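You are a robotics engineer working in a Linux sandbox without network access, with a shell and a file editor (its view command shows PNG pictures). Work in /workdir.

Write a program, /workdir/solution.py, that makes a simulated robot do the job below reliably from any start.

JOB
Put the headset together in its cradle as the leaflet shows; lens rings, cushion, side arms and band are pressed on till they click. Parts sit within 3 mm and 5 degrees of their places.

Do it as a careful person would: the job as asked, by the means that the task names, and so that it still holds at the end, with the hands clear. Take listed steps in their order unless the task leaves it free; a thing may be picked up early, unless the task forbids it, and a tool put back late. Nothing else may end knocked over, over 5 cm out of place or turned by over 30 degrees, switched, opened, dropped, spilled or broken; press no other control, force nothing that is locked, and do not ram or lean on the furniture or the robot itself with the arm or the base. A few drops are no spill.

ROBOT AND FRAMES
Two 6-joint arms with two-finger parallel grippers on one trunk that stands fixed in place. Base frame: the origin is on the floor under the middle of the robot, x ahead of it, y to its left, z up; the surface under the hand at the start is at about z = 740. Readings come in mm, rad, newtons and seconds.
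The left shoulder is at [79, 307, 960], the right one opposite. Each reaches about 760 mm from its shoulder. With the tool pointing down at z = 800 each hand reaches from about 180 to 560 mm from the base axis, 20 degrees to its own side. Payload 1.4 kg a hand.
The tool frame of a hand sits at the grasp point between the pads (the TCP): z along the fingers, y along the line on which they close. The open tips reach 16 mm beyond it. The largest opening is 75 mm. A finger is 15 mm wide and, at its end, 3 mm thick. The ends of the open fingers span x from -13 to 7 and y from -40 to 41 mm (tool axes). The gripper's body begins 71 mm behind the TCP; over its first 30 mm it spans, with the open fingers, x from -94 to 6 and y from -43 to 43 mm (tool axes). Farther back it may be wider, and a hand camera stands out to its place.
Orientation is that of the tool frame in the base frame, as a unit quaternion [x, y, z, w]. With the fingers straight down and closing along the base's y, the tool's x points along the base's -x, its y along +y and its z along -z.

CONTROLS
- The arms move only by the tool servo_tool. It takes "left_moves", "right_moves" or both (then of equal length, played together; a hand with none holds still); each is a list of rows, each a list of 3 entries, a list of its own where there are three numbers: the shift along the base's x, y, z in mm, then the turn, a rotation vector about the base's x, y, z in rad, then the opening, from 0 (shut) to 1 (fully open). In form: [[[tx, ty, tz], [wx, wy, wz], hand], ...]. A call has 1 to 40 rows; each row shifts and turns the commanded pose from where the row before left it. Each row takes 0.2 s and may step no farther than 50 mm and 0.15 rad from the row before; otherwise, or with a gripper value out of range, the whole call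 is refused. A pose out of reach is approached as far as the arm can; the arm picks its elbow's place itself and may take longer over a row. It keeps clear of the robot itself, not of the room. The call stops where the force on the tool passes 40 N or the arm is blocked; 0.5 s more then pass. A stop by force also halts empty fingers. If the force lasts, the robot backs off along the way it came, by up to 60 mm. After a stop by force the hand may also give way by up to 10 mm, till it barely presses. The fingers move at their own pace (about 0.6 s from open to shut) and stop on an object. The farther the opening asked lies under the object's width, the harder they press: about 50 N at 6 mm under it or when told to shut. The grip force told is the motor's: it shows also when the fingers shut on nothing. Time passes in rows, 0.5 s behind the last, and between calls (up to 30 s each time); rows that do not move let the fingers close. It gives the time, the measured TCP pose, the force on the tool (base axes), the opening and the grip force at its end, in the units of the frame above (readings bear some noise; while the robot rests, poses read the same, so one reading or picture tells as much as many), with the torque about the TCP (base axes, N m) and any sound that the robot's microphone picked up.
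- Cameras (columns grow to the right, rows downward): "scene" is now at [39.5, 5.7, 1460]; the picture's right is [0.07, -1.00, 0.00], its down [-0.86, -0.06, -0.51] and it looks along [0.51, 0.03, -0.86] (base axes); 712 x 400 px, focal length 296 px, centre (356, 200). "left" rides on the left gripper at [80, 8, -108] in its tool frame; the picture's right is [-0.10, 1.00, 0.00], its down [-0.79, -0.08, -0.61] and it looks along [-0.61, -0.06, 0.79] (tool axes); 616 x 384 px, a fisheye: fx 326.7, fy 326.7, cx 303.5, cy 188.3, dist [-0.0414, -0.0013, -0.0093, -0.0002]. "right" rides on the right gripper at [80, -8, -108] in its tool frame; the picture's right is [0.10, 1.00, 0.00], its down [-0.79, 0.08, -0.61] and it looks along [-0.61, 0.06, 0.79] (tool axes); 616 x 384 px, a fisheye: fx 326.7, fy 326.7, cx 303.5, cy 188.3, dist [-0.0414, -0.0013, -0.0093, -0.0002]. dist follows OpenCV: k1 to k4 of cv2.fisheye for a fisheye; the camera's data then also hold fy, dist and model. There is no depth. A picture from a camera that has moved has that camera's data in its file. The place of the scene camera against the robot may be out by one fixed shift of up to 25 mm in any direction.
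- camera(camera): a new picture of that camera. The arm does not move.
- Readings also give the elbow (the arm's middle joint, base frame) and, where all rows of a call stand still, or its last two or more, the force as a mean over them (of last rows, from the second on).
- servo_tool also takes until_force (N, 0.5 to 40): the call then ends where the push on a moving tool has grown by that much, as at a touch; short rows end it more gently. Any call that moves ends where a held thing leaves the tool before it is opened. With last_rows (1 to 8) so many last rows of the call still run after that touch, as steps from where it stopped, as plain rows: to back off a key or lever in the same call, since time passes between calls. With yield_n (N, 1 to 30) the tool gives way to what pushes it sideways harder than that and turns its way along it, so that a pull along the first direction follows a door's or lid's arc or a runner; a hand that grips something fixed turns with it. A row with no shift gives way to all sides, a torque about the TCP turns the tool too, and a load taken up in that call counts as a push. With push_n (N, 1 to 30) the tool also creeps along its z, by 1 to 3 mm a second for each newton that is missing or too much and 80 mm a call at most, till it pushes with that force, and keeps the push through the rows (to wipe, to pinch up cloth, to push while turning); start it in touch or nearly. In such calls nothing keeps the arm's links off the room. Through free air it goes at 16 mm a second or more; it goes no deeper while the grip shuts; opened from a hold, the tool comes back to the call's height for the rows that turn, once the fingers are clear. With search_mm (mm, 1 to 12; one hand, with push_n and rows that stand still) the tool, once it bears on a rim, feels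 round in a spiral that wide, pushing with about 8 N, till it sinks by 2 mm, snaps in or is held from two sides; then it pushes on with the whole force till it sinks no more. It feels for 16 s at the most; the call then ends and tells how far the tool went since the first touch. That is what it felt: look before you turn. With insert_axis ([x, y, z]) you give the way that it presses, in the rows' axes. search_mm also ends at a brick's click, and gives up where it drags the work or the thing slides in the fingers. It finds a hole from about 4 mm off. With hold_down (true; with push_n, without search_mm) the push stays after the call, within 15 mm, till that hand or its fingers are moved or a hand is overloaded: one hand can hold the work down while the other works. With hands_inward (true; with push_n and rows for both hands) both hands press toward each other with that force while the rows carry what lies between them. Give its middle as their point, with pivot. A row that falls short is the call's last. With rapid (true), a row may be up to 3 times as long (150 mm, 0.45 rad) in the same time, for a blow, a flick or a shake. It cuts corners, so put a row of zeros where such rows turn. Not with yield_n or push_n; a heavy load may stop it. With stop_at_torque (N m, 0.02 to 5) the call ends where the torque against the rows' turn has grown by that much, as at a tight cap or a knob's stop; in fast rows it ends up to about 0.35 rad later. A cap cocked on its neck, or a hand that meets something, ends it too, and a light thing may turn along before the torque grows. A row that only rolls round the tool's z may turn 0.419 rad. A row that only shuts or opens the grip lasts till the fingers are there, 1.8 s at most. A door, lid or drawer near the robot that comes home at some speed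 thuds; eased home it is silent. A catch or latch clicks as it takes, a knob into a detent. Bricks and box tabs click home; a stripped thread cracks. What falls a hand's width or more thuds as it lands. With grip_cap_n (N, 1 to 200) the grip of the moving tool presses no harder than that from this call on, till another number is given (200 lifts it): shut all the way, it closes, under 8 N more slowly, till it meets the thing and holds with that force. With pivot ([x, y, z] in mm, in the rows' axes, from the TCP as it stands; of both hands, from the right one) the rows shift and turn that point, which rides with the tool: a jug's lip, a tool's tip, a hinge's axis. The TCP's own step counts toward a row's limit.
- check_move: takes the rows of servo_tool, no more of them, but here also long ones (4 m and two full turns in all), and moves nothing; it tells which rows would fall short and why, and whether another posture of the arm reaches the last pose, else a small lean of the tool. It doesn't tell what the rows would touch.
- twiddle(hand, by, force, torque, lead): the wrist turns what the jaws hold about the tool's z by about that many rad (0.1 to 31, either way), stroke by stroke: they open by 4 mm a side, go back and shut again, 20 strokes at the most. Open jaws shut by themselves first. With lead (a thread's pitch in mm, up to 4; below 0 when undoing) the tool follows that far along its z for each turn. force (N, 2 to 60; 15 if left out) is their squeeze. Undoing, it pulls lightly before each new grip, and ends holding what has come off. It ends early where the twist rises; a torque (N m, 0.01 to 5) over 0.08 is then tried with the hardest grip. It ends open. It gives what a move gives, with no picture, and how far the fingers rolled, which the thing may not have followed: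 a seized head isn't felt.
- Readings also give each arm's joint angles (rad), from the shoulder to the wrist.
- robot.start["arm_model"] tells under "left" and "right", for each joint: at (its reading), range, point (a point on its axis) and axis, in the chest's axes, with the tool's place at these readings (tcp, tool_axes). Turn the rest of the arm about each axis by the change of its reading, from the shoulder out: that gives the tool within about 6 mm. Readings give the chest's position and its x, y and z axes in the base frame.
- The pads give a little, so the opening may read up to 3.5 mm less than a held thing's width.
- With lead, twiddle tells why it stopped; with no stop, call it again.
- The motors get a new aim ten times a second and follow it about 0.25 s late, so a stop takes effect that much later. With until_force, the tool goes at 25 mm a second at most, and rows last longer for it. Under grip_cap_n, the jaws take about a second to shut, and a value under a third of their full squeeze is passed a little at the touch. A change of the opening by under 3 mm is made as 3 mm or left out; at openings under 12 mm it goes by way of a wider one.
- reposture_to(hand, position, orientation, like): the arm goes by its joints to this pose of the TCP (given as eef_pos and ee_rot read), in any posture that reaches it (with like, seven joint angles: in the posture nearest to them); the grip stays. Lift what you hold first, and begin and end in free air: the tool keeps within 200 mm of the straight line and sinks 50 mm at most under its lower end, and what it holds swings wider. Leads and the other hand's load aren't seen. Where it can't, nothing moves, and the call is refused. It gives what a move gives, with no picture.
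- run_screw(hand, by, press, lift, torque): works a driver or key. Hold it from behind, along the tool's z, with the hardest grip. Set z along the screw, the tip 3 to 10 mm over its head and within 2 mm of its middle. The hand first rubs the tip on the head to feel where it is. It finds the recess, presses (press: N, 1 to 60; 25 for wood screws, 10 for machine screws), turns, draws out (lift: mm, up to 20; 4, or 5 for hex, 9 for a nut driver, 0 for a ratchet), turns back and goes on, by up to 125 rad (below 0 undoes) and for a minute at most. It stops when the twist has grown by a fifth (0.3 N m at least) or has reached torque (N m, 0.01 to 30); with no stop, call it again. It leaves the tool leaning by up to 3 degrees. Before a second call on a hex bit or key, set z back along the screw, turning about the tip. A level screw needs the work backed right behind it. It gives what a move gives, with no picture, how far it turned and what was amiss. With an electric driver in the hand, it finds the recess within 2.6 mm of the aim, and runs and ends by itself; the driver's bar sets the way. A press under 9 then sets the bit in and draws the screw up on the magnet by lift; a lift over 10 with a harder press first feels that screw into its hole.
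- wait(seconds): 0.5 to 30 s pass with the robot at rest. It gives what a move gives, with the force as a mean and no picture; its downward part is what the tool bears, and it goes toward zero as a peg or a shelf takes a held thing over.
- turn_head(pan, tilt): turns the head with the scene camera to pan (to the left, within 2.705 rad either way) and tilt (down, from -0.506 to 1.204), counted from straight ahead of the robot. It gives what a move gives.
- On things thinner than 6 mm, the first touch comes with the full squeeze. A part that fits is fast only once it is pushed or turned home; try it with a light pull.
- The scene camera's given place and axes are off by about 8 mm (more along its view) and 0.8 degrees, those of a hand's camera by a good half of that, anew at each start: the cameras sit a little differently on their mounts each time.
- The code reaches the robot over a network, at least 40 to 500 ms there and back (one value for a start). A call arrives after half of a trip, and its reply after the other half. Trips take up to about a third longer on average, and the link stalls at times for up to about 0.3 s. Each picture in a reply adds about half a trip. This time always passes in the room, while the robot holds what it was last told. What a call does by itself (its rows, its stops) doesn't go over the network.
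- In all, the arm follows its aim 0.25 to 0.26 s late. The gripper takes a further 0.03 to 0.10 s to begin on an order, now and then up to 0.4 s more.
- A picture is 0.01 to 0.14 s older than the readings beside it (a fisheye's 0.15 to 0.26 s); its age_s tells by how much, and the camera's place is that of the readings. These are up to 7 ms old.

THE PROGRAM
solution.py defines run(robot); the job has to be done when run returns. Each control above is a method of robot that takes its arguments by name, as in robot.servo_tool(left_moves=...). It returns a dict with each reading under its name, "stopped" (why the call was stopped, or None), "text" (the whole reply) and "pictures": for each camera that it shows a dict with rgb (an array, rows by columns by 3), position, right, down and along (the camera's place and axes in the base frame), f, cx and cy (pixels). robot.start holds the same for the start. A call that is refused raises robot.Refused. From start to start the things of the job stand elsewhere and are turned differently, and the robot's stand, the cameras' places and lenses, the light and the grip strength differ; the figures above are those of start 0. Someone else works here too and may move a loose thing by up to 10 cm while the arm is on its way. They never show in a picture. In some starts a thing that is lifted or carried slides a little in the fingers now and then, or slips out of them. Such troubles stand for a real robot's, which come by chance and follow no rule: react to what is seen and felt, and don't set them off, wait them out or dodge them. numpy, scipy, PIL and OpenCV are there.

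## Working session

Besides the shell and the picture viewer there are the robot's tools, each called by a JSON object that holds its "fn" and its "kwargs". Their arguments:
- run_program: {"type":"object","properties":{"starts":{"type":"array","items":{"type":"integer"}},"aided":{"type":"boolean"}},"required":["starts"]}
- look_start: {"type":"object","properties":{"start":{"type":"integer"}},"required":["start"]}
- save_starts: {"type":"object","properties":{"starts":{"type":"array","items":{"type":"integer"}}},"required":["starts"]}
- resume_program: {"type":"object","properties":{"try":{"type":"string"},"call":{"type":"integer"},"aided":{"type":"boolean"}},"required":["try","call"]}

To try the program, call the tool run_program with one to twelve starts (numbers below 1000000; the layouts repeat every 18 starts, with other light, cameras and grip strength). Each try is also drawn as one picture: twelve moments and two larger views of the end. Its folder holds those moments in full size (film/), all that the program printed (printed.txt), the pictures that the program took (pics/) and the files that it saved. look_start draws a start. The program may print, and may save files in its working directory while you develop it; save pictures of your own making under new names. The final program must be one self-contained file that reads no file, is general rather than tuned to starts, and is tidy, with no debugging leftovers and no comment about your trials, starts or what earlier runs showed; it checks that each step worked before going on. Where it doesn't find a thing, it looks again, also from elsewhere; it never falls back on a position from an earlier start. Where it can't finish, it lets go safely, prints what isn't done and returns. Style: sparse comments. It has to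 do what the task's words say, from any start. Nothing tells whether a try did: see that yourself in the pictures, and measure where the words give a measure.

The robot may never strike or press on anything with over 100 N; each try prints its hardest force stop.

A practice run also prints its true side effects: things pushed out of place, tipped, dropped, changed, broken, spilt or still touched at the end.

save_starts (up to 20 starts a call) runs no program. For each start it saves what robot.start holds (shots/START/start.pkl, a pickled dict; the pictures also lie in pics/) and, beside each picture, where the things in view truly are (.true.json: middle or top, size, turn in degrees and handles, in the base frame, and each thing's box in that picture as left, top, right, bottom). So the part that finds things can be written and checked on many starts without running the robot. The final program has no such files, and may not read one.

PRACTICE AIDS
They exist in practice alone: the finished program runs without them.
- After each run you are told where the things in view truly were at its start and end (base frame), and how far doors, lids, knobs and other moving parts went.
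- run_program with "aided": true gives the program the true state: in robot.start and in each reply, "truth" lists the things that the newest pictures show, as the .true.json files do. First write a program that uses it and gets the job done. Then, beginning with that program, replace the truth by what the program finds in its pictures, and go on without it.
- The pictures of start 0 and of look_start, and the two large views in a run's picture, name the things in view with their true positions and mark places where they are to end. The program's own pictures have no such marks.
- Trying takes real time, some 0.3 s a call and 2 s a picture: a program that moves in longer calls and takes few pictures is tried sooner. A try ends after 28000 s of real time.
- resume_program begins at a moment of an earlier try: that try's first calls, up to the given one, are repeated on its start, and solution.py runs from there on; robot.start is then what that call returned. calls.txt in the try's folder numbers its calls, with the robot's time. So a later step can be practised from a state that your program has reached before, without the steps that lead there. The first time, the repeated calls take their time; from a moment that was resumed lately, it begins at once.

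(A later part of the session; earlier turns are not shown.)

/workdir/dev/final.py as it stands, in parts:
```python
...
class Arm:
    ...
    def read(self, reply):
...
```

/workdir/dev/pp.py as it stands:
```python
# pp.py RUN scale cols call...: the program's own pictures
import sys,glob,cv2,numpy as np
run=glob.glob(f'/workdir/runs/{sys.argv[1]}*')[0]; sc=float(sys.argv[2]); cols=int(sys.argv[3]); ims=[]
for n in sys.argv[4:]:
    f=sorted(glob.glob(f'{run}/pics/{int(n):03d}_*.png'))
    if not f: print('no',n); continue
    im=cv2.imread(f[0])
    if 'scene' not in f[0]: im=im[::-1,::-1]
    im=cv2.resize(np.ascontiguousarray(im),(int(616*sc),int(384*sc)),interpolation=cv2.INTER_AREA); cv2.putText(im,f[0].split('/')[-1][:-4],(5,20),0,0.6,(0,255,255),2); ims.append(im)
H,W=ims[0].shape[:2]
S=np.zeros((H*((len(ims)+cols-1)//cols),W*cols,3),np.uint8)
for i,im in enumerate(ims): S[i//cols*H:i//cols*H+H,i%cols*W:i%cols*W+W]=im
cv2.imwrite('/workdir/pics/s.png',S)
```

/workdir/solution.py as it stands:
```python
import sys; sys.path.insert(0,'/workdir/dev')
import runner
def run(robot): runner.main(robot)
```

View /workdir/runs/046_start137/film.png

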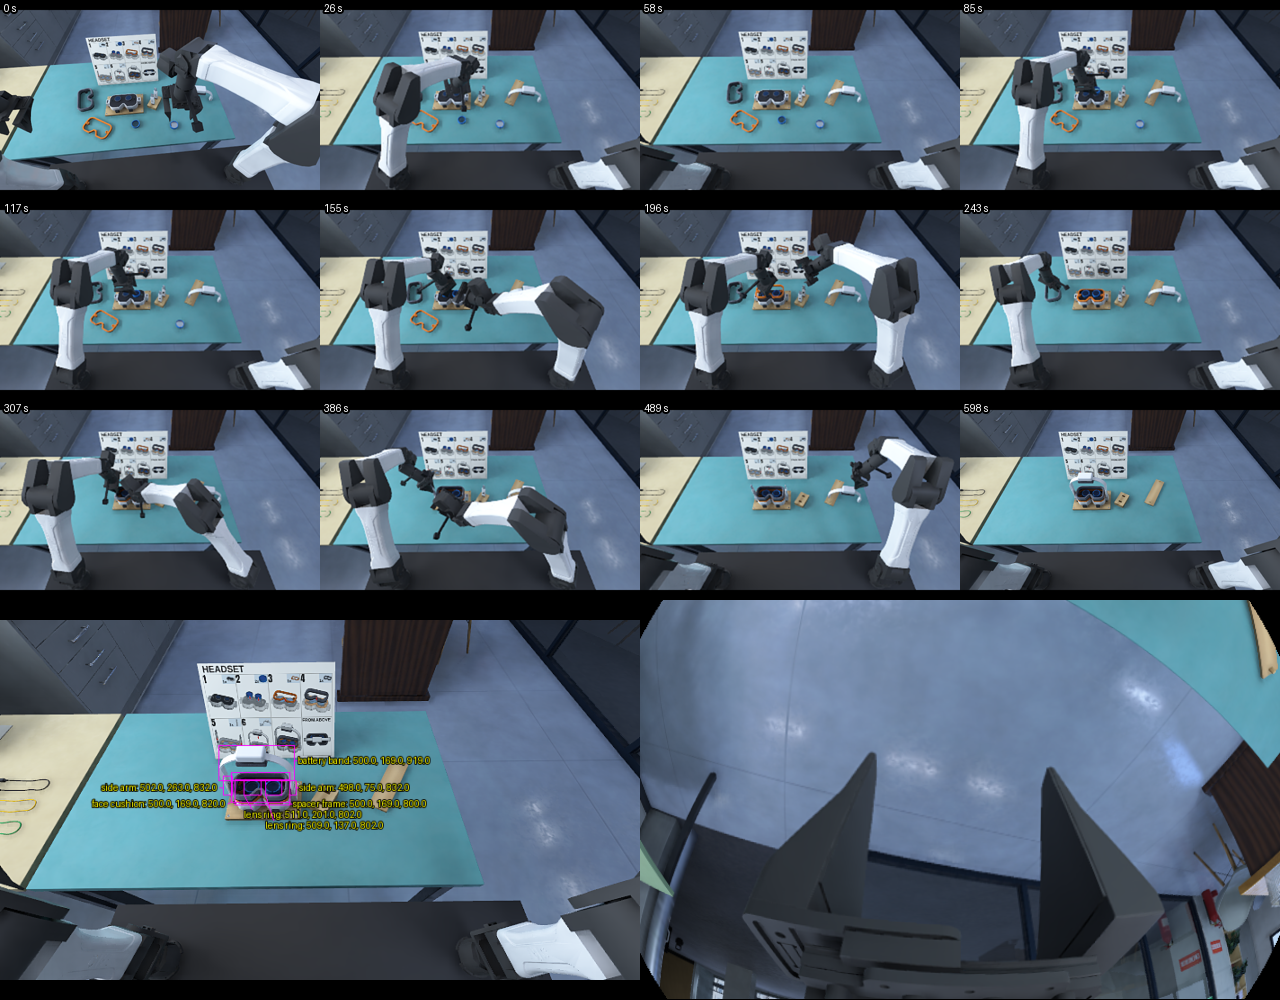

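```bash
cd /workdir && W=200 ./nv 046_start139 120 | head -60; echo ------; W=200 ./nv 046_start147 108 | head -70
```

```text
[122] after [-0.2 -0 0.2 -0 0.3 -0.1] 0.77 632
[125] refound cushion [0.5 3.3 -0.6]
[125] cushion left 15.87 72 0 [465 360 740]
[128] close 0.84
[135] width 23.60 9.30 [3.3 1.8 3.7 0 -0.6 0.3]
[137] TROUBLE the fingers missed the cushion 
[139] refound cushion [-0.2 0.4 0.6]
[139] cushion left 16.25 94 0 [465 360 740]
[142] close 0.85
[149] width 9 9.30 [-1.4 1 0.2 -0.1 0.3 0 ]
[154] down [0.2 1.5 0.9 0.3 0.4 -0.2] [-1.7, -0.2, 2.9]
[159] refound cushion [0.9 -2.5 0 ]
[159] cushion left 3.94 5 0 direct
[162] close 0.89
[166] width 10.80 9.30 [0.8 0.4 0.8 -0.1 -0.1 0 ]
[168] lookouts 24 [11 2 4 3] [-2.2 -2.1 -2 -2 ]
[169] watching [252.3 -68.6 158 ]
[171] seen [0.1 4.4 27.9 0.2 -1.9 4 ] 0.87/404 0.89/446 blur 0.46 [-0.2 2.5 -1.7 -3.1 -1.8 -2.6]
[175] hunt None [[0.7, 452.88]] 69.81 70.13
[175] seen [-1.3 -2.3 15.4 0.2 0 -0.1] 0.84/405 0.82/433 blur 0.42 [0 -0 -0 -0 0 0]
[176] before [-0.1 -0.7 12.3 0.1 0.1 0 ]
[180] hunt cushion [[0.8, 415.47], [0.71, 485.18]] 70.62 70.58
[180] hunt cushion [[0.8, 415.47], [0.71, 485.18]] 70.62 70.76
[180] hunt None [[0.71, 485.18]] 70.62 70.04
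[180] seen [0.4 -0.7 1.6 -0.3 -0.4 -0.3] 0.80/415 0.71/485 blur 0.52 [-0.1 -0.1 -0 0.1 -0.2 0.1]
[180] lean 0 21 [0.4 -0.7 1.6 -0.3 -0.4 -0.3] [1.9, -0.1, 2.2]
[180] lean 0 0.50 [0.4 -0.7 1.6 -0.3 -0.4 -0.3] [1.9, -0.1, 2.2]
[182] opened [0.9 0.2 3 -0.2 0.2 0.1]
[185] after [0.1 0 1.1 -0.2 -0.1 -0.3] 0.75 1053
[185] TROUBLE the cushion did not click 
[188] ends left [inf inf inf inf inf inf inf inf inf inf inf inf inf inf inf inf inf inf inf 2.6 2.2 2.1 2.2 2.3 2.4 2.6]
[191] close 0.78
[196] width 9 9.30 [0.3 0.4 0.4 0 -0.3 0.1]
[196] ends right [inf inf inf inf inf inf inf inf inf inf inf inf inf inf inf inf inf inf inf inf inf inf 4.1 3 2.9 2.9]
[199] hunt None [[0.34, 372.36]] 0.02 7.96
[199] hunt cushion [[0.63, 360.24]] 7.96 7.47
[199] close 0.62
[202] width 9 9.30 [-0.2 -1.7 0.3 -0 -0 -0.4]
[203] ends 7 [-0.9 0.2 -2 0.1 0.2 -0.1] [3.1, -0.1, 6.3]
[204] ends 7 [-0.4 -1.2 -1.4 -0.2 0.3 0.2] [0.4, 0.1, 6.0]
[205] heard snap
[205] ends 12 [-3.1 0.3 -5.2 0.1 0.7 -0.3] [-0.1, 0.5, 10.7]
[206] !! right [] stopped in row 15 (right hand): the arm was blocked; the commanded pose is now the measured one 9
[206] ends 12 [0.5 0.4 -0.4 -0.2 -0 0.3] [1.1, 0.1, -0.2]
[215] refound slotted block [-1 -2.9 -1.2]
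[215] side arm left 7.04 28 0 direct
[219] close 0.97
[226] width 8 8.80 [0.2 -0.4 -0.2 -0.2 -0.3 -0.1]
[228] lookouts 16 [7 1 2 13] [8.3 8.8 8.9 10.3]
[229] watching [-271.5 5.2 188.5]
[231] hunt None [[0.62, 39.39]] 39.16 40.50
[231] hunt side arm [[0.69, 36.34], [0.87, 93.85]] 40.50 40.76
[231] hunt side arm [[0.69, 36.34], [0.87, 93.85]] 40.50 40.57
[231] seen [-4.3 0.7 80.2 1.2 0.4 0.8] 0.69/36 0.87/93 blur 2.33 [-0.7 0.8 -1.8 0.2 1.2 0.6]
[232] watching [-276.6 71.9 269.7]
[234] seen [-4.5 0.3 80.1 1.4 0.2 1.3] 0.74/38 0.87/88 blur 1.55 [-0.1 -0 0.5 -0.3 -0.2 -0.1]
[238] seen [0.1 0.3 33.5 0.4 -0.2 -0.8] 0.84/48 0.91/68 blur 1 [-0.3 -0.2 0.6 0.7 -0.3 0.1]
[241] before [-0.2 -0 27.9 0.3 0.1 -0.2]
[245] seen [0 -0.6 18.8 -0.1 -0.2 -0.2] 0.78/38 0.86/41 blur 1.03 [-0.3 -0.1 0.7 -0.2 -0.4 -0.1]
[245] lean 11.85 2 [0 -0.6 18.8 -0.1 -0.2 -0.2] [-1.1, 0.1, 1.0]
------
[110] refound cushion [-1.5 1.8 2 ]
[110] cushion left 2.59 0 0 direct
[113] close 0.84
[117] width 9.60 9.30 [0.6 0.4 0.4 0.3 0.1 0.2]
[118] !! left [] stopped in row 7 (left hand): the held thing left the tool; the commanded pose is now the measured one 0
[118] TROUBLE the cushion slipped out of the fingers 
[132] fallen cushion 0.84 0.89 1364 [382.8 459.9 755.2] [-0 -0 1]
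[132] hunt cushion [[0.07, 469.4], [0.19, 515.42], [0.13, 456.54]] -17.71 -17.54
[132] fallen cushion 0.84 0.13 1441 [383.8 460.1 756.6] [-0 0 -1]
[132] FOUND 0.89 [382.8 459.9 755.2] [-0 -0 1] False
[132] cushion left 3.11 16 0 direct
[135] close 0.86
[139] width 12.40 9.30 [0.3 1.4 -0.4 0.2 -0.1 -0.3]
[141] TROUBLE the fingers missed the cushion 
[153] fallen cushion 0.83 0.82 1554 [385.1 466.1 754.1] [-0 -0 1]
[153] hunt cushion [[0.25, 473.21], [0.12, 561.85], [0.15, 528.12]] -15.69 -15.77
[153] fallen cushion 0.83 0.17 1563 [386.9 466.8 754.2] [-0 0 -1]
[153] FOUND 0.82 [385.1 466.1 754.1] [-0 -0 1] False
[153] cushion left 3.12 3 0 direct
[156] close 0.89
[159] width 10 9.30 [-0.4 -0.2 -0.2 0.2 0.2 -0.2]
[161] lookouts 27 [17 0 8 9] [-3.2 -3.1 -2.9 -2.9]
[162] watching [252.7 63.2 161 ]
[164] seen [-0.3 2.7 26.2 -1.3 -2.2 0.5] 0.81/382 0.89/420 blur 0.42 [-1.5 0.5 -1.9 -0.8 -3.1 -0.4]
[167] seen [-0.5 1.8 14.7 0.1 0.1 0.2] 0.78/377 0.78/412 blur 0.40 [-0 0 0.1 -0 -0.1 0 ]
[171] before [-1.5 0.8 10.7 0.2 0.4 -0.1]
[175] seen [0.3 -0.4 1 -0.2 -0 -0 ] 0.73/387 0.74/393 blur 0.39 [-0.1 -0 0.2 0 -0.1 0 ]
[175] lean 0 21 [0.3 -0.4 1 -0.2 -0 -0 ] [-0.8, 1.7, 0.7]
[175] lean 0 0.50 [0.3 -0.4 1 -0.2 -0 -0 ] [-0.8, 1.7, 0.7]
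[176] heard snap
[177] opened [2.2 0.1 1.5 -0.1 -0.3 0.2]
[181] refound slotted block [1.7 -0.7 1.3]
[181] side arm left 3.23 62 0 direct
[184] close 0.99
[188] width 23.20 24.10 [0.3 0.1 1.6 0.1 -0.3 0.1]
[190] lookouts 36 [1 2 0 3] [0.2 0.8 1.9 2 ]
[191] watching [68.3 -226.6 123.1]
[193] seen [4.2 -0.9 77.9 0.7 -0.9 0.5] 0.90/103 0.75/72 blur 0.90 [-1.3 1.2 1.3 -1.1 0.4 0.2]
[198] hunt side arm [[0.94, 99.98], [0.68, 60.09]] 46.82 46.12
[198] hunt side arm [[0.94, 99.98], [0.68, 60.09]] 46.82 46.45
[198] hunt None [[0.68, 60.09]] 46.82 46.10
[198] seen [1 -0.3 27.8 0.3 0.3 0.7] 0.94/99 0.68/60 blur 0.71 [0 -0.1 -0.1 -0.7 0.3 -0.6]
[202] before [0.2 0.5 27.8 -0.1 -0.1 0.1]
[206] seen [-0.3 0.2 19.3 -0.3 -0 1 ] 0.94/107 0.78/54 blur 0.71 [-0.1 -0.2 0.2 -0.3 -0.1 -0.4]
[206] lean 12.29 2 [-0.3 0.2 19.3 -0.3 -0 1 ] [-1.8, -0.5, 0.1]
[206] lean 12.29 2 [-0.3 0.2 19.3 -0.3 -0 1 ] [-1.8, -0.5, 0.1]
[207] lean 5.10 2 [0.1 0.7 12.1 0.5 -0.1 -0.2] [1.2, -0.2, 0.7]
[207] lean 5.10 2 [0.1 0.7 12.1 0.5 -0.1 -0.2] [1.2, -0.2, 0.7]
[208] lean 0 2 [0.4 1.1 5.1 0.5 -0.3 -0.2] [-0.5, -0.7, 0.0]
[208] lean 0 2 [0.4 1.1 5.1 0.5 -0.3 -0.2] [-0.5, -0.7, 0.0]
[211] seen [-0.2 0.4 1.5 0.5 -0.3 0.8] 0.90/97 0.77/44 blur 0.79 [-0.1 -0.2 0.1 -0.2 0 -0.3]
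[211] lean 0 21 [-0.2 0.4 1.5 0.5 -0.3 0.8] [1.7, -0.5, 2.0]
[211] lean 0 0.50 [-0.2 0.4 1.5 0.5 -0.3 0.8] [1.7, -0.5, 2.0]
[212] heard snap
[213] opened [0.1 -0.2 0.3 0.4 -0.1 -0 ]
[217] refound slotted block [0.3 -1.7 -0.7]
[217] side arm right 3.07 62 0 direct
[220] close 0.95
[225] width 23 24.10 [-1.9 -0.5 -0.7 -0.2 0.2 0.1]
[227] lookouts 36 [0 9 2 12] [-2.3 -1.3 -1 -0.7]
[228] watching [19.7 234.9 122 ]
[230] seen [-0.2 -0.2 70.5 0.1 0.5 0.3] 0.79/119 0.77/50 blur 0.88 [0.6 -0.3 0.7 -0.3 -0.4 -0.4]
[233] seen [-0.7 -2.4 32.6 -0.6 0.6 0.5] 0.86/123 0.93/64 blur 0.66 [0.1 0.1 -0.2 -0.5 0.4 -0.3]
[237] before [3.6 1.6 31.5 0.3 -0.8 -0 ]
[241] seen [5.1 2.1 24.1 0.8 -1.1 0 ] 0.87/126 0.87/69 blur 0.70 [-0 -0 0.2 0.1 -0 0.1]
[242] -- again
[245] seen [0.8 -1.2 30.9 -0.1 -0 0.3] 0.85/121 0.81/65 blur 0.64 [0.1 -0.1 -0.2 -0.2 0.1 -0.2]
[249] before [1.6 0.2 31.2 0.1 -0.2 -0.1]
[253] seen [0.1 0.1 18.9 -0.1 -0.2 -0.3] 0.90/117 0.88/54 blur 0.69 [-0 -0 0.2 -0 -0.1 -0 ]
[253] lean 11.90 2 [0.1 0.1 18.9 -0.1 -0.2 -0.3] [0.2, -0.6, 1.7]
```

```bash
cd /workdir && grep -n "^def \|^class \|^    def " src/f_job.py | head -120; wc -l src/*.py
```

```text
12:def around(body, radius):
17:def overlap(a, b):
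22:def nearest_lie(T, kind):
27:def flat(T, kind):
34:def grounded(T, kind, picture):
41:def tumbled(body):
48:def resting(body, mm=6, degrees=3):
57:def find(picture, kind, spots, scene, doubt, lie=np.eye(4)):
61:    def possible(body):
84:def find_fallen(views, kind, known, middle, reach):
102:class Bench:
105:    def __init__(self, robot):
112:    def other(self, arm):
115:    def nearest(self, body):
118:    def anchors(self):
121:    def scene(self, *without):
124:    def obstacles(self, arm):
127:    def go(self, arm, goal, margin=28):
136:    def travel(self, arm, goal):
140:    def park(self, arm):
144:    def picture(self, arm):
147:    def head_pictures(self):
156:    def hand_pictures(self):
163:    def pictures_round(self, points, distances):
174:    def discover(self, picture):
191:    def survey(self):
209:    def seen(self, pictures, outlines):
212:    def doubts(self, arms, targets, loaded=None):
230:    def study(self, pictures, arms, sought=None, loaded=None):
253:    def examine(self, part, arm, picture):
258:    def view(self, arm, points, distances=(220, 270), merit=lambda ahead: 0., without=None):
264:    def calibrate(self, arm):
296:    def visor_raised(self):
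299:    def visor_sits(self):
324:    def refind(self, picture, part, spots):
341:    def inspect(self, part, arm, distances=(220, 270), radius=130):
350:    def locate(self, part, arm):
377:    def dump(self, *args):
383:class Fitting:
386:    def __init__(self, bench, plan):
395:    def goal(self, height=0.):
398:    def above(self, height):
401:    def miss(self):
406:    def show(self):
409:    def look(self, loaded=False):
422:    def plan_lookouts(self):
449:    def watch(self, away=0.):
460:    def sight(self):
476:    def leaning(self, height, force, aside=0.):
481:    def land(self):
494:    def lower(self):
518:    def press(self):
524:    def release(self):
532:    def seated(self):
546:    def run(self):
569:    def finish(self):
598:class Job(Bench):
599:    def __init__(self, robot):
603:    def takings(self, arm, part):
609:    def puttings(self, arm, part, T):
614:    def vacant(self, part, T):
617:    def clearings(self, part, lies):
626:    def holes(self, part):
630:    def plan(self, part, seat):
669:    def choose(self, firsts, parts, seats):
680:    def pinch(self, arm, part, tool, width, opening):
707:    def take(self, plan):
719:    def press_ends(self, cushion, seat):
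752:    def reseat(self):
773:    def check_visor(self):
781:    def put_down(self, arm, place):
797:    def let_go(self, arm):
804:    def set_aside(self, arm):
821:    def bring(self, plan):
827:    def fit_next(self, kind, seats):
855:    def checkpoint(self, tag):
858:    def free(self, seats):
861:    def attempt(self, action, *args):
870:    def empty_hands(self):
879:    def recover(self):
887:    def clear(self, arm):
893:    def work(self):
904:def run(robot):
   125 src/a_base.py
   238 src/b_shapes.py
   423 src/c_vision.py
   328 src/d_arm.py
   146 src/e_plan.py
   915 src/f_job.py
  2175 total
```

```bash
cd /workdir && sed -n 596,915p src/f_job.py
```

```text
class Job(Bench):
    def __init__(self, robot):
        super().__init__(robot)
        self.tried = defaultdict(float)

    def takings(self, arm, part):
        handling = HANDLING[part.kind]
        obstacles = Obstacles(self.things, touch=part)
        cost, tools, skews = rate(arm, part.kind, part.pose, obstacles, handling.gape, 28, handling.skews)
        return cost + self.tried[arm, part], tools, skews

    def puttings(self, arm, part, T):
        handling, placed = HANDLING[part.kind], Body(part.kind, T)
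        obstacles = Obstacles([b for b in self.things if b is not part] + [placed], touch=placed)
        return rate(arm, part.kind, T, obstacles, 8, handling.hover)[:2]

    def vacant(self, part, T):
        return all(norm(b.pose[:3, 3] - T[:3, 3]) > 12 for b in self.things if b.kind is part.kind and b is not part)

    def clearings(self, part, lies):
        """Where the part may be left on the table, clear of everything, as (base, place)."""
        grid = np.meshgrid(np.arange(330, 600, 45), np.arange(-450, 460, 45), np.arange(12) * np.pi / 6)
        x, y, yaw = (v.ravel() for v in grid)
        places = np.vstack([shift(x, y, TABLE) @ turn('z', yaw) @ lie for lie in lies])
        points = apply(places, part.mesh.P[::len(part.mesh.P) // 60])
        clear = Obstacles([b for b in self.things if b is not part]).distance(points, floor=False)
        return [(None, T) for T in places[(clear > 30) & (points[..., 0].min(1) > 285)]]

    def holes(self, part):
        holes = [(self.visor, T) for T in SOCKETS] + [(b, T) for b in self.things if b.kind is BLOCK for T in SLOTS]
        return [(b, T) for b, T in holes if part.kind is SIDE_ARM and self.vacant(part, b.pose @ T)]

    def plan(self, part, seat):
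        """The best way to bring a part to its seat or, if that is easier, to a place from which it can be put on."""
        handling, plans = HANDLING[part.kind], [Plan(np.inf)]
        if not self.vacant(part, self.visor.pose @ seat):
            return plans[0]
        takings = {arm: self.takings(arm, part) for arm in self.arms}
        seatings = {arm: self.puttings(arm, part, self.visor.pose @ seat) for arm in self.arms}
        for cost, _ in seatings.values():
            cost[handling.makeshift] = np.inf

        def consider(puttings, extra, *target):
            for arm, (taking, tools, skews) in takings.items():
                cost = taking + handling.costs + puttings[arm][0] + extra
                k = cost.argmin()
                plans.append(Plan(cost[k], arm, part, k, tools[k], skews[k], puttings[arm][1][k], *target))

        consider(seatings, 0, self.visor, seat, True)
        if min(plan.cost for plan in plans) < 8:
            return min(plans, key=lambda plan: plan.cost)
        places = self.holes(part)
        if part.kind is not SIDE_ARM or not part.parent:
            places += self.clearings(part, part.kind.lies)
        if places:
            poses = np.array([base.pose @ T if base else T for base, T in places])
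            way = norm(poses[:, :3, 3] - part.pose[:3, 3]) / 250 + np.where(poses[:, 2, 2] > 0.9, 1, 6)
            there, on = np.full((2, len(places)), np.inf)
            for arm in self.arms:
                index = np.flatnonzero(np.isfinite(takings[arm][0]) | np.isfinite(seatings[arm][0]))
                for A in part.kind.alike:
                    cost = ease(arm, poses[:, None] @ (A @ handling.grasps[index])) + handling.costs[index]
                    there = np.minimum(there, (cost + takings[arm][0][index]).min(1, initial=np.inf))
                    on = np.minimum(on, (cost + seatings[arm][0][index]).min(1, initial=np.inf))
            in_hole = np.array([bool(base) for base, _ in places])
            for i in np.argsort(there + np.minimum(on, 30) + way - 50 * in_hole)[:30]:
                puttings = {arm: self.puttings(arm, part, poses[i]) for arm in self.arms}
                onward = min((puttings[arm][0] + handling.costs + seatings[arm][0]).min() for arm in self.arms)
                consider(puttings, onward + way[i], *places[i], False)
        return min(plans, key=lambda plan: plan.cost)

    def choose(self, firsts, parts, seats):
        """The best first move among these like parts, with an eye on the one that is left; gives it with the seat."""
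        options = []
        for part, seat in product(firsts, seats):
            plan, was = self.plan(part, seat), (part.parent, part.local)
            part.parent, part.local = self.visor, seat
            rest = [self.plan(p, s).cost for p, s in product(parts, seats) if p is not part and s is not seat]
            part.parent, part.local = was
            options.append((plan.cost + min(sum(rest), 100), plan, seat))
        return min(options, key=lambda option: option[0])[1:]

    def pinch(self, arm, part, tool, width, opening):
        """Shuts the fingers on a part, following it to where the hand's camera sees it."""
        grip = inv(part.pose) @ tool
        arm.opening, arm.sounds = min(opening, OPEN), []
        self.travel(arm, arm.aim(withdrawn(part.kind, part.pose, tool)))
        arm.grip(arm.opening)
        share = self.examine(part, arm, self.picture(arm)).support([part, part.chain()[-1]])[0]
        note('  close', share)
        if share < 0.55:
            raise Trouble(f'the {part.kind.name} is no longer where it was')
        tool = part.pose @ grip
        back = withdrawn(part.kind, part.pose, tool)
        arm.settle(back, TIP, 2, 4, 2)
        sag = arm.sag
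        arm.line(nudge(tool, 0.12 * gap(tool, back)))
        if norm(gap(tool, arm.tool.pose)[:3]) < 0.12 * norm(gap(tool, back)[:3]) + 7:
            arm.settle(tool, TIP, 1.5, 1.5, 4)
        note('  at grasp', gap(tool, arm.tool.pose) / [1, 1, 1, DEG, DEG, DEG], arm.reply[arm.name + '_contact_force'])
        if norm(gap(tool, arm.tool.pose)[:3]) < 5:
            arm.grip(0)
        note('  width', arm.width, width, gap(tool, arm.tool.pose) / [1, 1, 1, DEG, DEG, DEG])
        if abs(arm.width + 0.7 - width) > 3.5:
            arm.sag = sag
            arm.grip(opening)
            arm.line(back)
            raise Trouble(f'the fingers missed the {part.kind.name}')

    def take(self, plan):
        arm, part, handling = plan.arm, plan.part, HANDLING[plan.part.kind]
        width, grip = handling.widths[plan.grasp], inv(part.pose) @ plan.tool
        self.park(self.other(arm))
        self.pinch(arm, part, plan.tool, width, width + handling.gape + 25 * abs(plan.skew))
        part.ride(arm.tool)
        part.local = turn('x', plan.skew) @ part.local
        part.local = shift(0, -apply(part.local, grip[:3, 3])[1], 0) @ part.local
        arm.held, arm.held_width, self.fallen = part, arm.width, None
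        arm.held_doubt = arm.grip_doubt(1)
        arm.sag = arm.leaning(arm.tool.pose, handling.weight * UP, part.middle) - arm.aim(arm.tool.pose)

    def press_ends(self, cushion, seat):
        """Presses the cushion home with a hand at each end, which puts the push through its middle."""
        poses = {}
        try:
            for arm in self.arms:
                tools = cushion.pose @ CUSHION_ENDS
                tools = tools[(tools[:, 1, 3] - cushion.pose[1, 3]) * arm.sign > 0]
                cost = rate_tools(arm, CUSHION, cushion.pose, tools[None], np.full(len(tools), 9.3),
                                  Obstacles(self.things, touch=cushion), 14, 10)[0] + 3 * (1 + tools[:, 2, 2])
                note('  ends', arm.name, cost)
                if np.isinf(cost.min()):
                    raise Trouble('no way to press the cushion')
                if not poses:
                    self.park(self.other(arm))
                self.pinch(arm, cushion, tools[cost.argmin()], 9.3, 23)
                poses[arm] = arm.tool.pose
            for force in (7, 12, 15, 18):
                for arm, T in poses.items():
                    arm.push(arm.leaning(T, -force * UP, apply(T, np.array([0, 0, 8.]))), 0.01 * (force > 7))
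                    note('   ends', force, gap(T, arm.tool.pose) / [1, 1, 1, DEG, DEG, DEG], arm.reply[arm.name + '_contact_force'])
                if any(arm.sounds for arm in poses):
                    break
        finally:
            for arm, T in poses.items():
                arm.push(arm.leaning(T, -0.5 * UP, T[:3, 3]))
            for arm, T in poses.items():
                arm.grip(19)
                arm.line(withdrawn(CUSHION, cushion.pose, T), 6)
        sounds = [sound for arm in poses for sound in arm.sounds]
        if sounds.count('snap') <= sounds.count('pop'):
            raise Trouble('the cushion did not click')
        cushion.local = self.seats[cushion] = seat

    def reseat(self):
        """Pushes the visor off the stop that it rests on, with the fingertips, so that it drops into the cradle."""
        wall = max(WALLS, key=lambda T: gap(self.visor.local @ T, T)[:3] @ T[:3, 0])
        grips = np.array([wall @ turn('y', t * DEG) @ turn('z', roll * DEG) @ shift(0, 0, -16)
                          for t in range(100, 151, 10) for roll in range(0, 360, 45)])
        costs = [rate_tools(arm, BAND, None, self.visor.pose @ grips[None], np.zeros(len(grips)),
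                            Obstacles(self.things, touch=self.visor), 0, 0)[0] for arm in self.arms]
        if np.isinf(np.min(costs)):
            raise Trouble('no way to push the visor')
        i, k = np.unravel_index(np.argmin(costs), np.shape(costs))
        arm, tool, home = self.arms[i], self.visor.pose @ grips[k], self.cradle.pose @ grips[k]
        inward, back = (self.cradle.pose @ wall)[:3, 0], tool @ shift(0, 0, -55)
        self.park(self.other(arm))
        arm.opening = 0.
        self.travel(arm, arm.aim(back))
        self.study([self.picture(arm)], [arm])
        arm.settle(shift(-6 * inward) @ tool, TIP, 2, 2, 3)
        arm.push(arm.leaning(home, 6 * inward - UP, apply(home, TIP[0])), 0.01)
        note('  pushed', gap(home, arm.tool.pose) / [1, 1, 1, DEG, DEG, DEG], arm.reply[arm.name + '_contact_force'])
        arm.line(back, 6)

    def check_visor(self):
        for attempt in range(4):
            if self.visor_sits():
                return
            if self.visor_raised() and attempt < 3:
                self.attempt(self.reseat)
        raise Trouble('the visor was not seen to lie flat in the cradle')

    def put_down(self, arm, place):
        part = arm.held
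        place = flat(place, part.kind)
        self.travel(arm, arm.aim(shift(0, 0, 28) @ place @ inv(part.local)))
        self.study([self.picture(arm)], [arm])
        tool = place @ inv(part.local)
        arm.line(shift(0, 0, 10) @ tool, 4)
        arm.settle(shift(0, 0, 10) @ tool, np.zeros((1, 3)), 3, 2, 2)
        sag = arm.sag
        arm.line(shift(0, 0, -6) @ tool, 2)
        arm.sag = sag
        note('  down', gap(place, part.pose) / [1, 1, 1, DEG, DEG, DEG], arm.reply[arm.name + '_contact_force'])
        arm.push(arm.q + sag)
        self.let_go(arm)
        self.tried[arm, part] = 0.

    def let_go(self, arm):
        part, arm.held = arm.held, None
        part.ride(None)
        back, part.pose = withdrawn(part.kind, part.pose, arm.tool.pose), flat(part.pose, part.kind)
        arm.grip(arm.held_width + HANDLING[part.kind].gape)
        arm.line(back, 6)

    def set_aside(self, arm):
        """Leaves the held part wherever that is easiest as it now sits in the fingers."""
        part = arm.held
        places = self.holes(part) + self.clearings(part, [nearest_lie(part.pose, part.kind)])
        if not arm.lift(30):
            raise Trouble(f'the {part.kind.name} is stuck')
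        poses = np.array([base.pose @ T if base else T for base, T in places])
        tools = poses @ part.kind.alike[:, None] @ inv(part.local)
        cost = rate_tools(arm, part.kind, poses, shift(0, 0, 4) @ tools, np.full(len(places), arm.width),
                          Obstacles([b for b in self.things if b is not part]), 8, 28)
        cost += norm(tools[..., :3, 3] - arm.tool.pose[:3, 3]) / 100 + [0 if base else 8 for base, _ in places]
        if np.isinf(cost).all():
            raise Trouble(f'no place to leave the {part.kind.name}')
        k, i = np.unravel_index(cost.argmin(), cost.shape)
        self.park(self.other(arm))
        self.bring(Plan(0, arm, part, aim=tools[k, i], base=places[i][0], place=places[i][1], final=False))

    def bring(self, plan):
        if plan.base:
            Fitting(self, plan).run()
        else:
            self.put_down(plan.arm, plan.aim @ plan.part.local)

    def fit_next(self, kind, seats):
        parts = [b for b in self.things if b.kind is kind and b not in self.seats]
        if not parts:
            raise Trouble(f'no {kind.name} was found')
        plan = Plan(0, part=self.fallen) if self.fallen in parts else self.choose(parts, parts, seats)[0]
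        part = plan.part or parts[0]
        self.locate(part, plan.arm or self.nearest(part))
        plan, seat = self.choose([part], parts, seats)
        base, place = part.parent, part.local
        in_place = base is self.visor and norm(place[:3, 3] - seat[:3, 3]) < 5
        if in_place and kind is CUSHION:
            return self.press_ends(part, seat)
        if not plan.arm:
            raise Trouble(f'no way to take the {kind.name}')
        note(kind.name, plan.arm.name, plan.cost, plan.grasp, plan.skew, 'direct' if plan.final else plan.place[:3, 3])
        grasps = HANDLING[kind].grasps
        self.tried[plan.arm, part] += 1.5 * (norm(gap(grasps[plan.grasp], grasps) * SCALE) < 25)
        self.take(plan)
        if in_place and plan.final:
            return Fitting(self, plan).finish()
        if not plan.arm.lift(32):
            self.let_go(plan.arm)
            part.parent, part.local = base, place
            raise Trouble(f'the {kind.name} is stuck')
        self.x = plan
        self.checkpoint('held')
        self.bring(plan)

    def checkpoint(self, tag):
        pass

    def free(self, seats):
        return [s for s in seats if all(norm(s[:3, 3] - taken[:3, 3]) > 5 for taken in self.seats.values())]

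    def attempt(self, action, *args):
        try:
            action(*args)
            return True
        except (Trouble, self.robot.Refused, ValueError) as trouble:
            note('TROUBLE', trouble, '' if isinstance(trouble, Trouble) else __import__('traceback').format_exc())
            print(trouble)
            return False

    def empty_hands(self):
        for arm in self.arms:
            for _ in range(2):
                if arm.holding():
                    self.attempt(self.set_aside, arm)
            if arm.held:
                self.fallen = arm.held
                self.attempt(self.let_go, arm)

    def recover(self):
        """Frees the hands after a step has failed, and sees to the visor, which a part in the hand may have moved."""
        if any(arm.holding() for arm in self.arms):
            self.attempt(self.visor_sits)
        self.empty_hands()
        if self.visor_raised():
            self.attempt(self.check_visor)

    def clear(self, arm):
        """Takes a hand away from the work, straight up if there is no other way."""
        if not self.attempt(self.park, arm):
            arm.line(shift(0, 0, 60) @ arm.tool.pose)
            self.park(arm)

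    def work(self):
        for kind, seats in STEPS:
            for _ in range(3 * len(seats) + 4):
                if self.free(seats):
                    self.checkpoint('next')
                    if not self.attempt(self.fit_next, kind, self.free(seats)):
                        self.recover()
            if self.free(seats):
                break


def run(robot):
    job = Job(robot)
    if job.attempt(job.survey):
        job.work()
    left = [kind.name for kind, seats in STEPS for _ in job.free(seats)]
    done = not left and job.attempt(job.check_visor)
    for arm in job.arms:
        job.attempt(job.clear, arm)
    if left:
        print('Not put on: ' + ', '.join(left))
    else:
        print('The headset is together' + (' in its cradle.' if done else ', but may not sit right in its cradle.'))
```

```bash
cd /workdir && python3 dev/pp.py 046_start139 0.6 3 $(ls runs/046_start139/pics | grep png | awk -F_ '{print $1}' | sort -u | sed -n 1,1p) >/dev/null 2>&1; ls runs/046_start139/pics | grep png | tr '\n' ' ' | cut -c1-1500; sed -n 120,142p runs/046_start139/calls.txt | cut -c1-200; cat dev/ov.py
```

```text
000_left.png 000_right.png 000_scene.png 005_scene.png 008_left.png 010_left.png 013_left.png 015_left.png 019_right.png 022_right.png 025_right.png 028_right.png 033_left.png 036_left.png 046_left.png 047_right.png 049_left.png 050_right.png 058_left.png 059_right.png 062_left.png 063_right.png 067_left.png 068_right.png 070_left.png 071_right.png 079_left.png 082_left.png 093_left.png 094_right.png 096_left.png 097_right.png 103_left.png 104_right.png 112_left.png 115_left.png 127_left.png 128_right.png 130_left.png 131_right.png 138_left.png 139_right.png 142_left.png 143_right.png 148_left.png 149_right.png 153_left.png 156_left.png 168_left.png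 171_left.png 182_left.png 190_left.png 193_left.png 203_left.png 204_right.png 207_left.png 208_right.png 212_left.png 213_right.png 218_left.png 219_right.png 222_left.png 225_left.png 234_right.png 252_right.png 256_left.png 268_left.png 269_right.png 272_left.png 273_right.png 276_left.png 277_right.png 283_left.png 284_right.png 287_left.png 288_right.png 295_right.png 298_right.png 306_right.png 307_left.png 310_right.png 311_left.png 318_right.png 319_left.png 322_right.png 323_left.png 329_right.png 333_right.png 340_right.png 346_right.png 353_right.png 357_right.png 362_right.png 
120 234.7 s servo_tool
121 234.7 s camera
122 234.8 s camera
123 242.9 s servo_tool
124 246.0 s servo_tool
125 246.1 s camera
126 251.5 s servo_tool
127 252.3 s servo_tool
128 252.3 s camera
129 253.3 s servo_tool
130 254.3 s servo_tool
131 256.1 s servo_tool
132 257.1 s servo_tool
133 257.9 s servo_tool
134 258.6 s servo_tool
135 259.4 s servo_tool
136 260.2 s servo_tool
137 262.0 s servo_tool
138 266.1 s servo_tool
139 266.2 s camera
140 271.1 s servo_tool
141 271.9 s servo_tool
142 272.0 s camera
import sys,glob,cv2,numpy as np
run=glob.glob(f'/workdir/runs/{sys.argv[1]}*')[0]; sc=float(sys.argv[2]); cols=int(sys.argv[3]); ims=[]
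for n in sys.argv[4:]:
    for f in sorted(glob.glob(f'{run}/ov/{int(n.split("_")[0]):03d}_{n.split("_")[1] if "_" in n else "*"}.jpg')):
        im=cv2.resize(cv2.imread(f),None,fx=sc,fy=sc,interpolation=cv2.INTER_AREA); cv2.putText(im,f[-9:-4],(5,20),0,0.7,(0,255,255),2); ims.append(im)
H=max(i.shape[0] for i in ims); W=max(i.shape[1] for i in ims)
S=np.zeros((H*((len(ims)+cols-1)//cols),W*cols,3),np.uint8)
for i,im in enumerate(ims): S[i//cols*H:i//cols*H+im.shape[0],i%cols*W:i%cols*W+im.shape[1]]=im
cv2.imwrite('/workdir/pics/s.png',S)
```

```bash
cd /workdir && python3 dev/ov.py 046_start139 0.6 2 125 128 139 142 && grep -n "at grasp" runs/046_start139/notes.txt | sed -n 4,6p; ls runs/046_start147/ov | sed -n '/^1[34]/p' | tr '\n' ' '
```

```text
240:[135]   at grasp [ 3.3  1.8  3.7  0.  -0.6  0.3] [-6.5, -1.8, 1.0]
262:[148]   at grasp [-1.2 -1.4  0.2 -0.1  0.3 -0.2] [1.0, 0.7, -1.4]
284:[165]   at grasp [ 0.3  1.1  1.2 -0.1 -0.1  0.1] [0.9, 0.1, 1.3]
130_0.jpg 132_0.jpg 132_1.jpg 132_2.jpg 135_0.jpg 143_0.jpg 145_0.jpg 147_0.jpg 149_0.jpg 
```

View /workdir/pics/s.png

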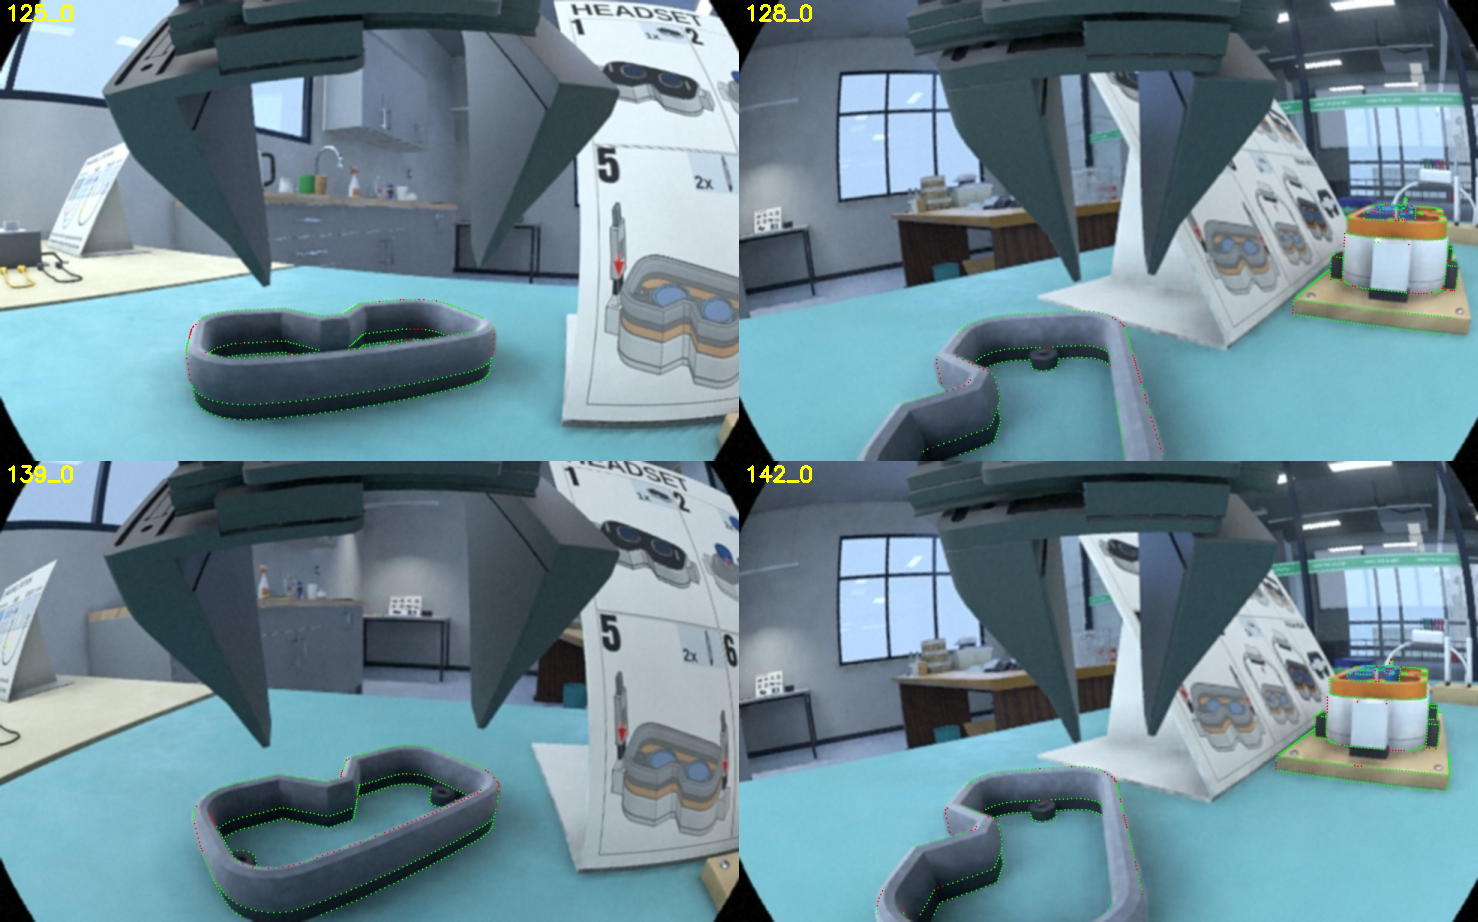

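```bash
cd /workdir && cp dev/final.py solution.py && python3 -c "import ast;ast.parse(open('solution.py').read())" && grep -n "open(\|pickle\|note(\|checkpoint\|dump(\|truth\|__import__" solution.py | head; head -20 solution.py; md5sum solution.py
```

```text
"""Puts the headset together in its cradle: lens rings, spacer, cushion, side arms, band."""
import re
from collections import defaultdict, namedtuple
from itertools import chain, product

import cv2
import numpy as np
from scipy.linalg import block_diag
from scipy.spatial.transform import Rotation

TABLE = 740.0
UP = np.array([0, 0, 1.])
DEG = np.pi / 180
SCALE = np.repeat([1, 100], 3)


class Trouble(Exception):
    pass


2fdf779f4a8946f99200a58c9402e0d7  solution.py
```

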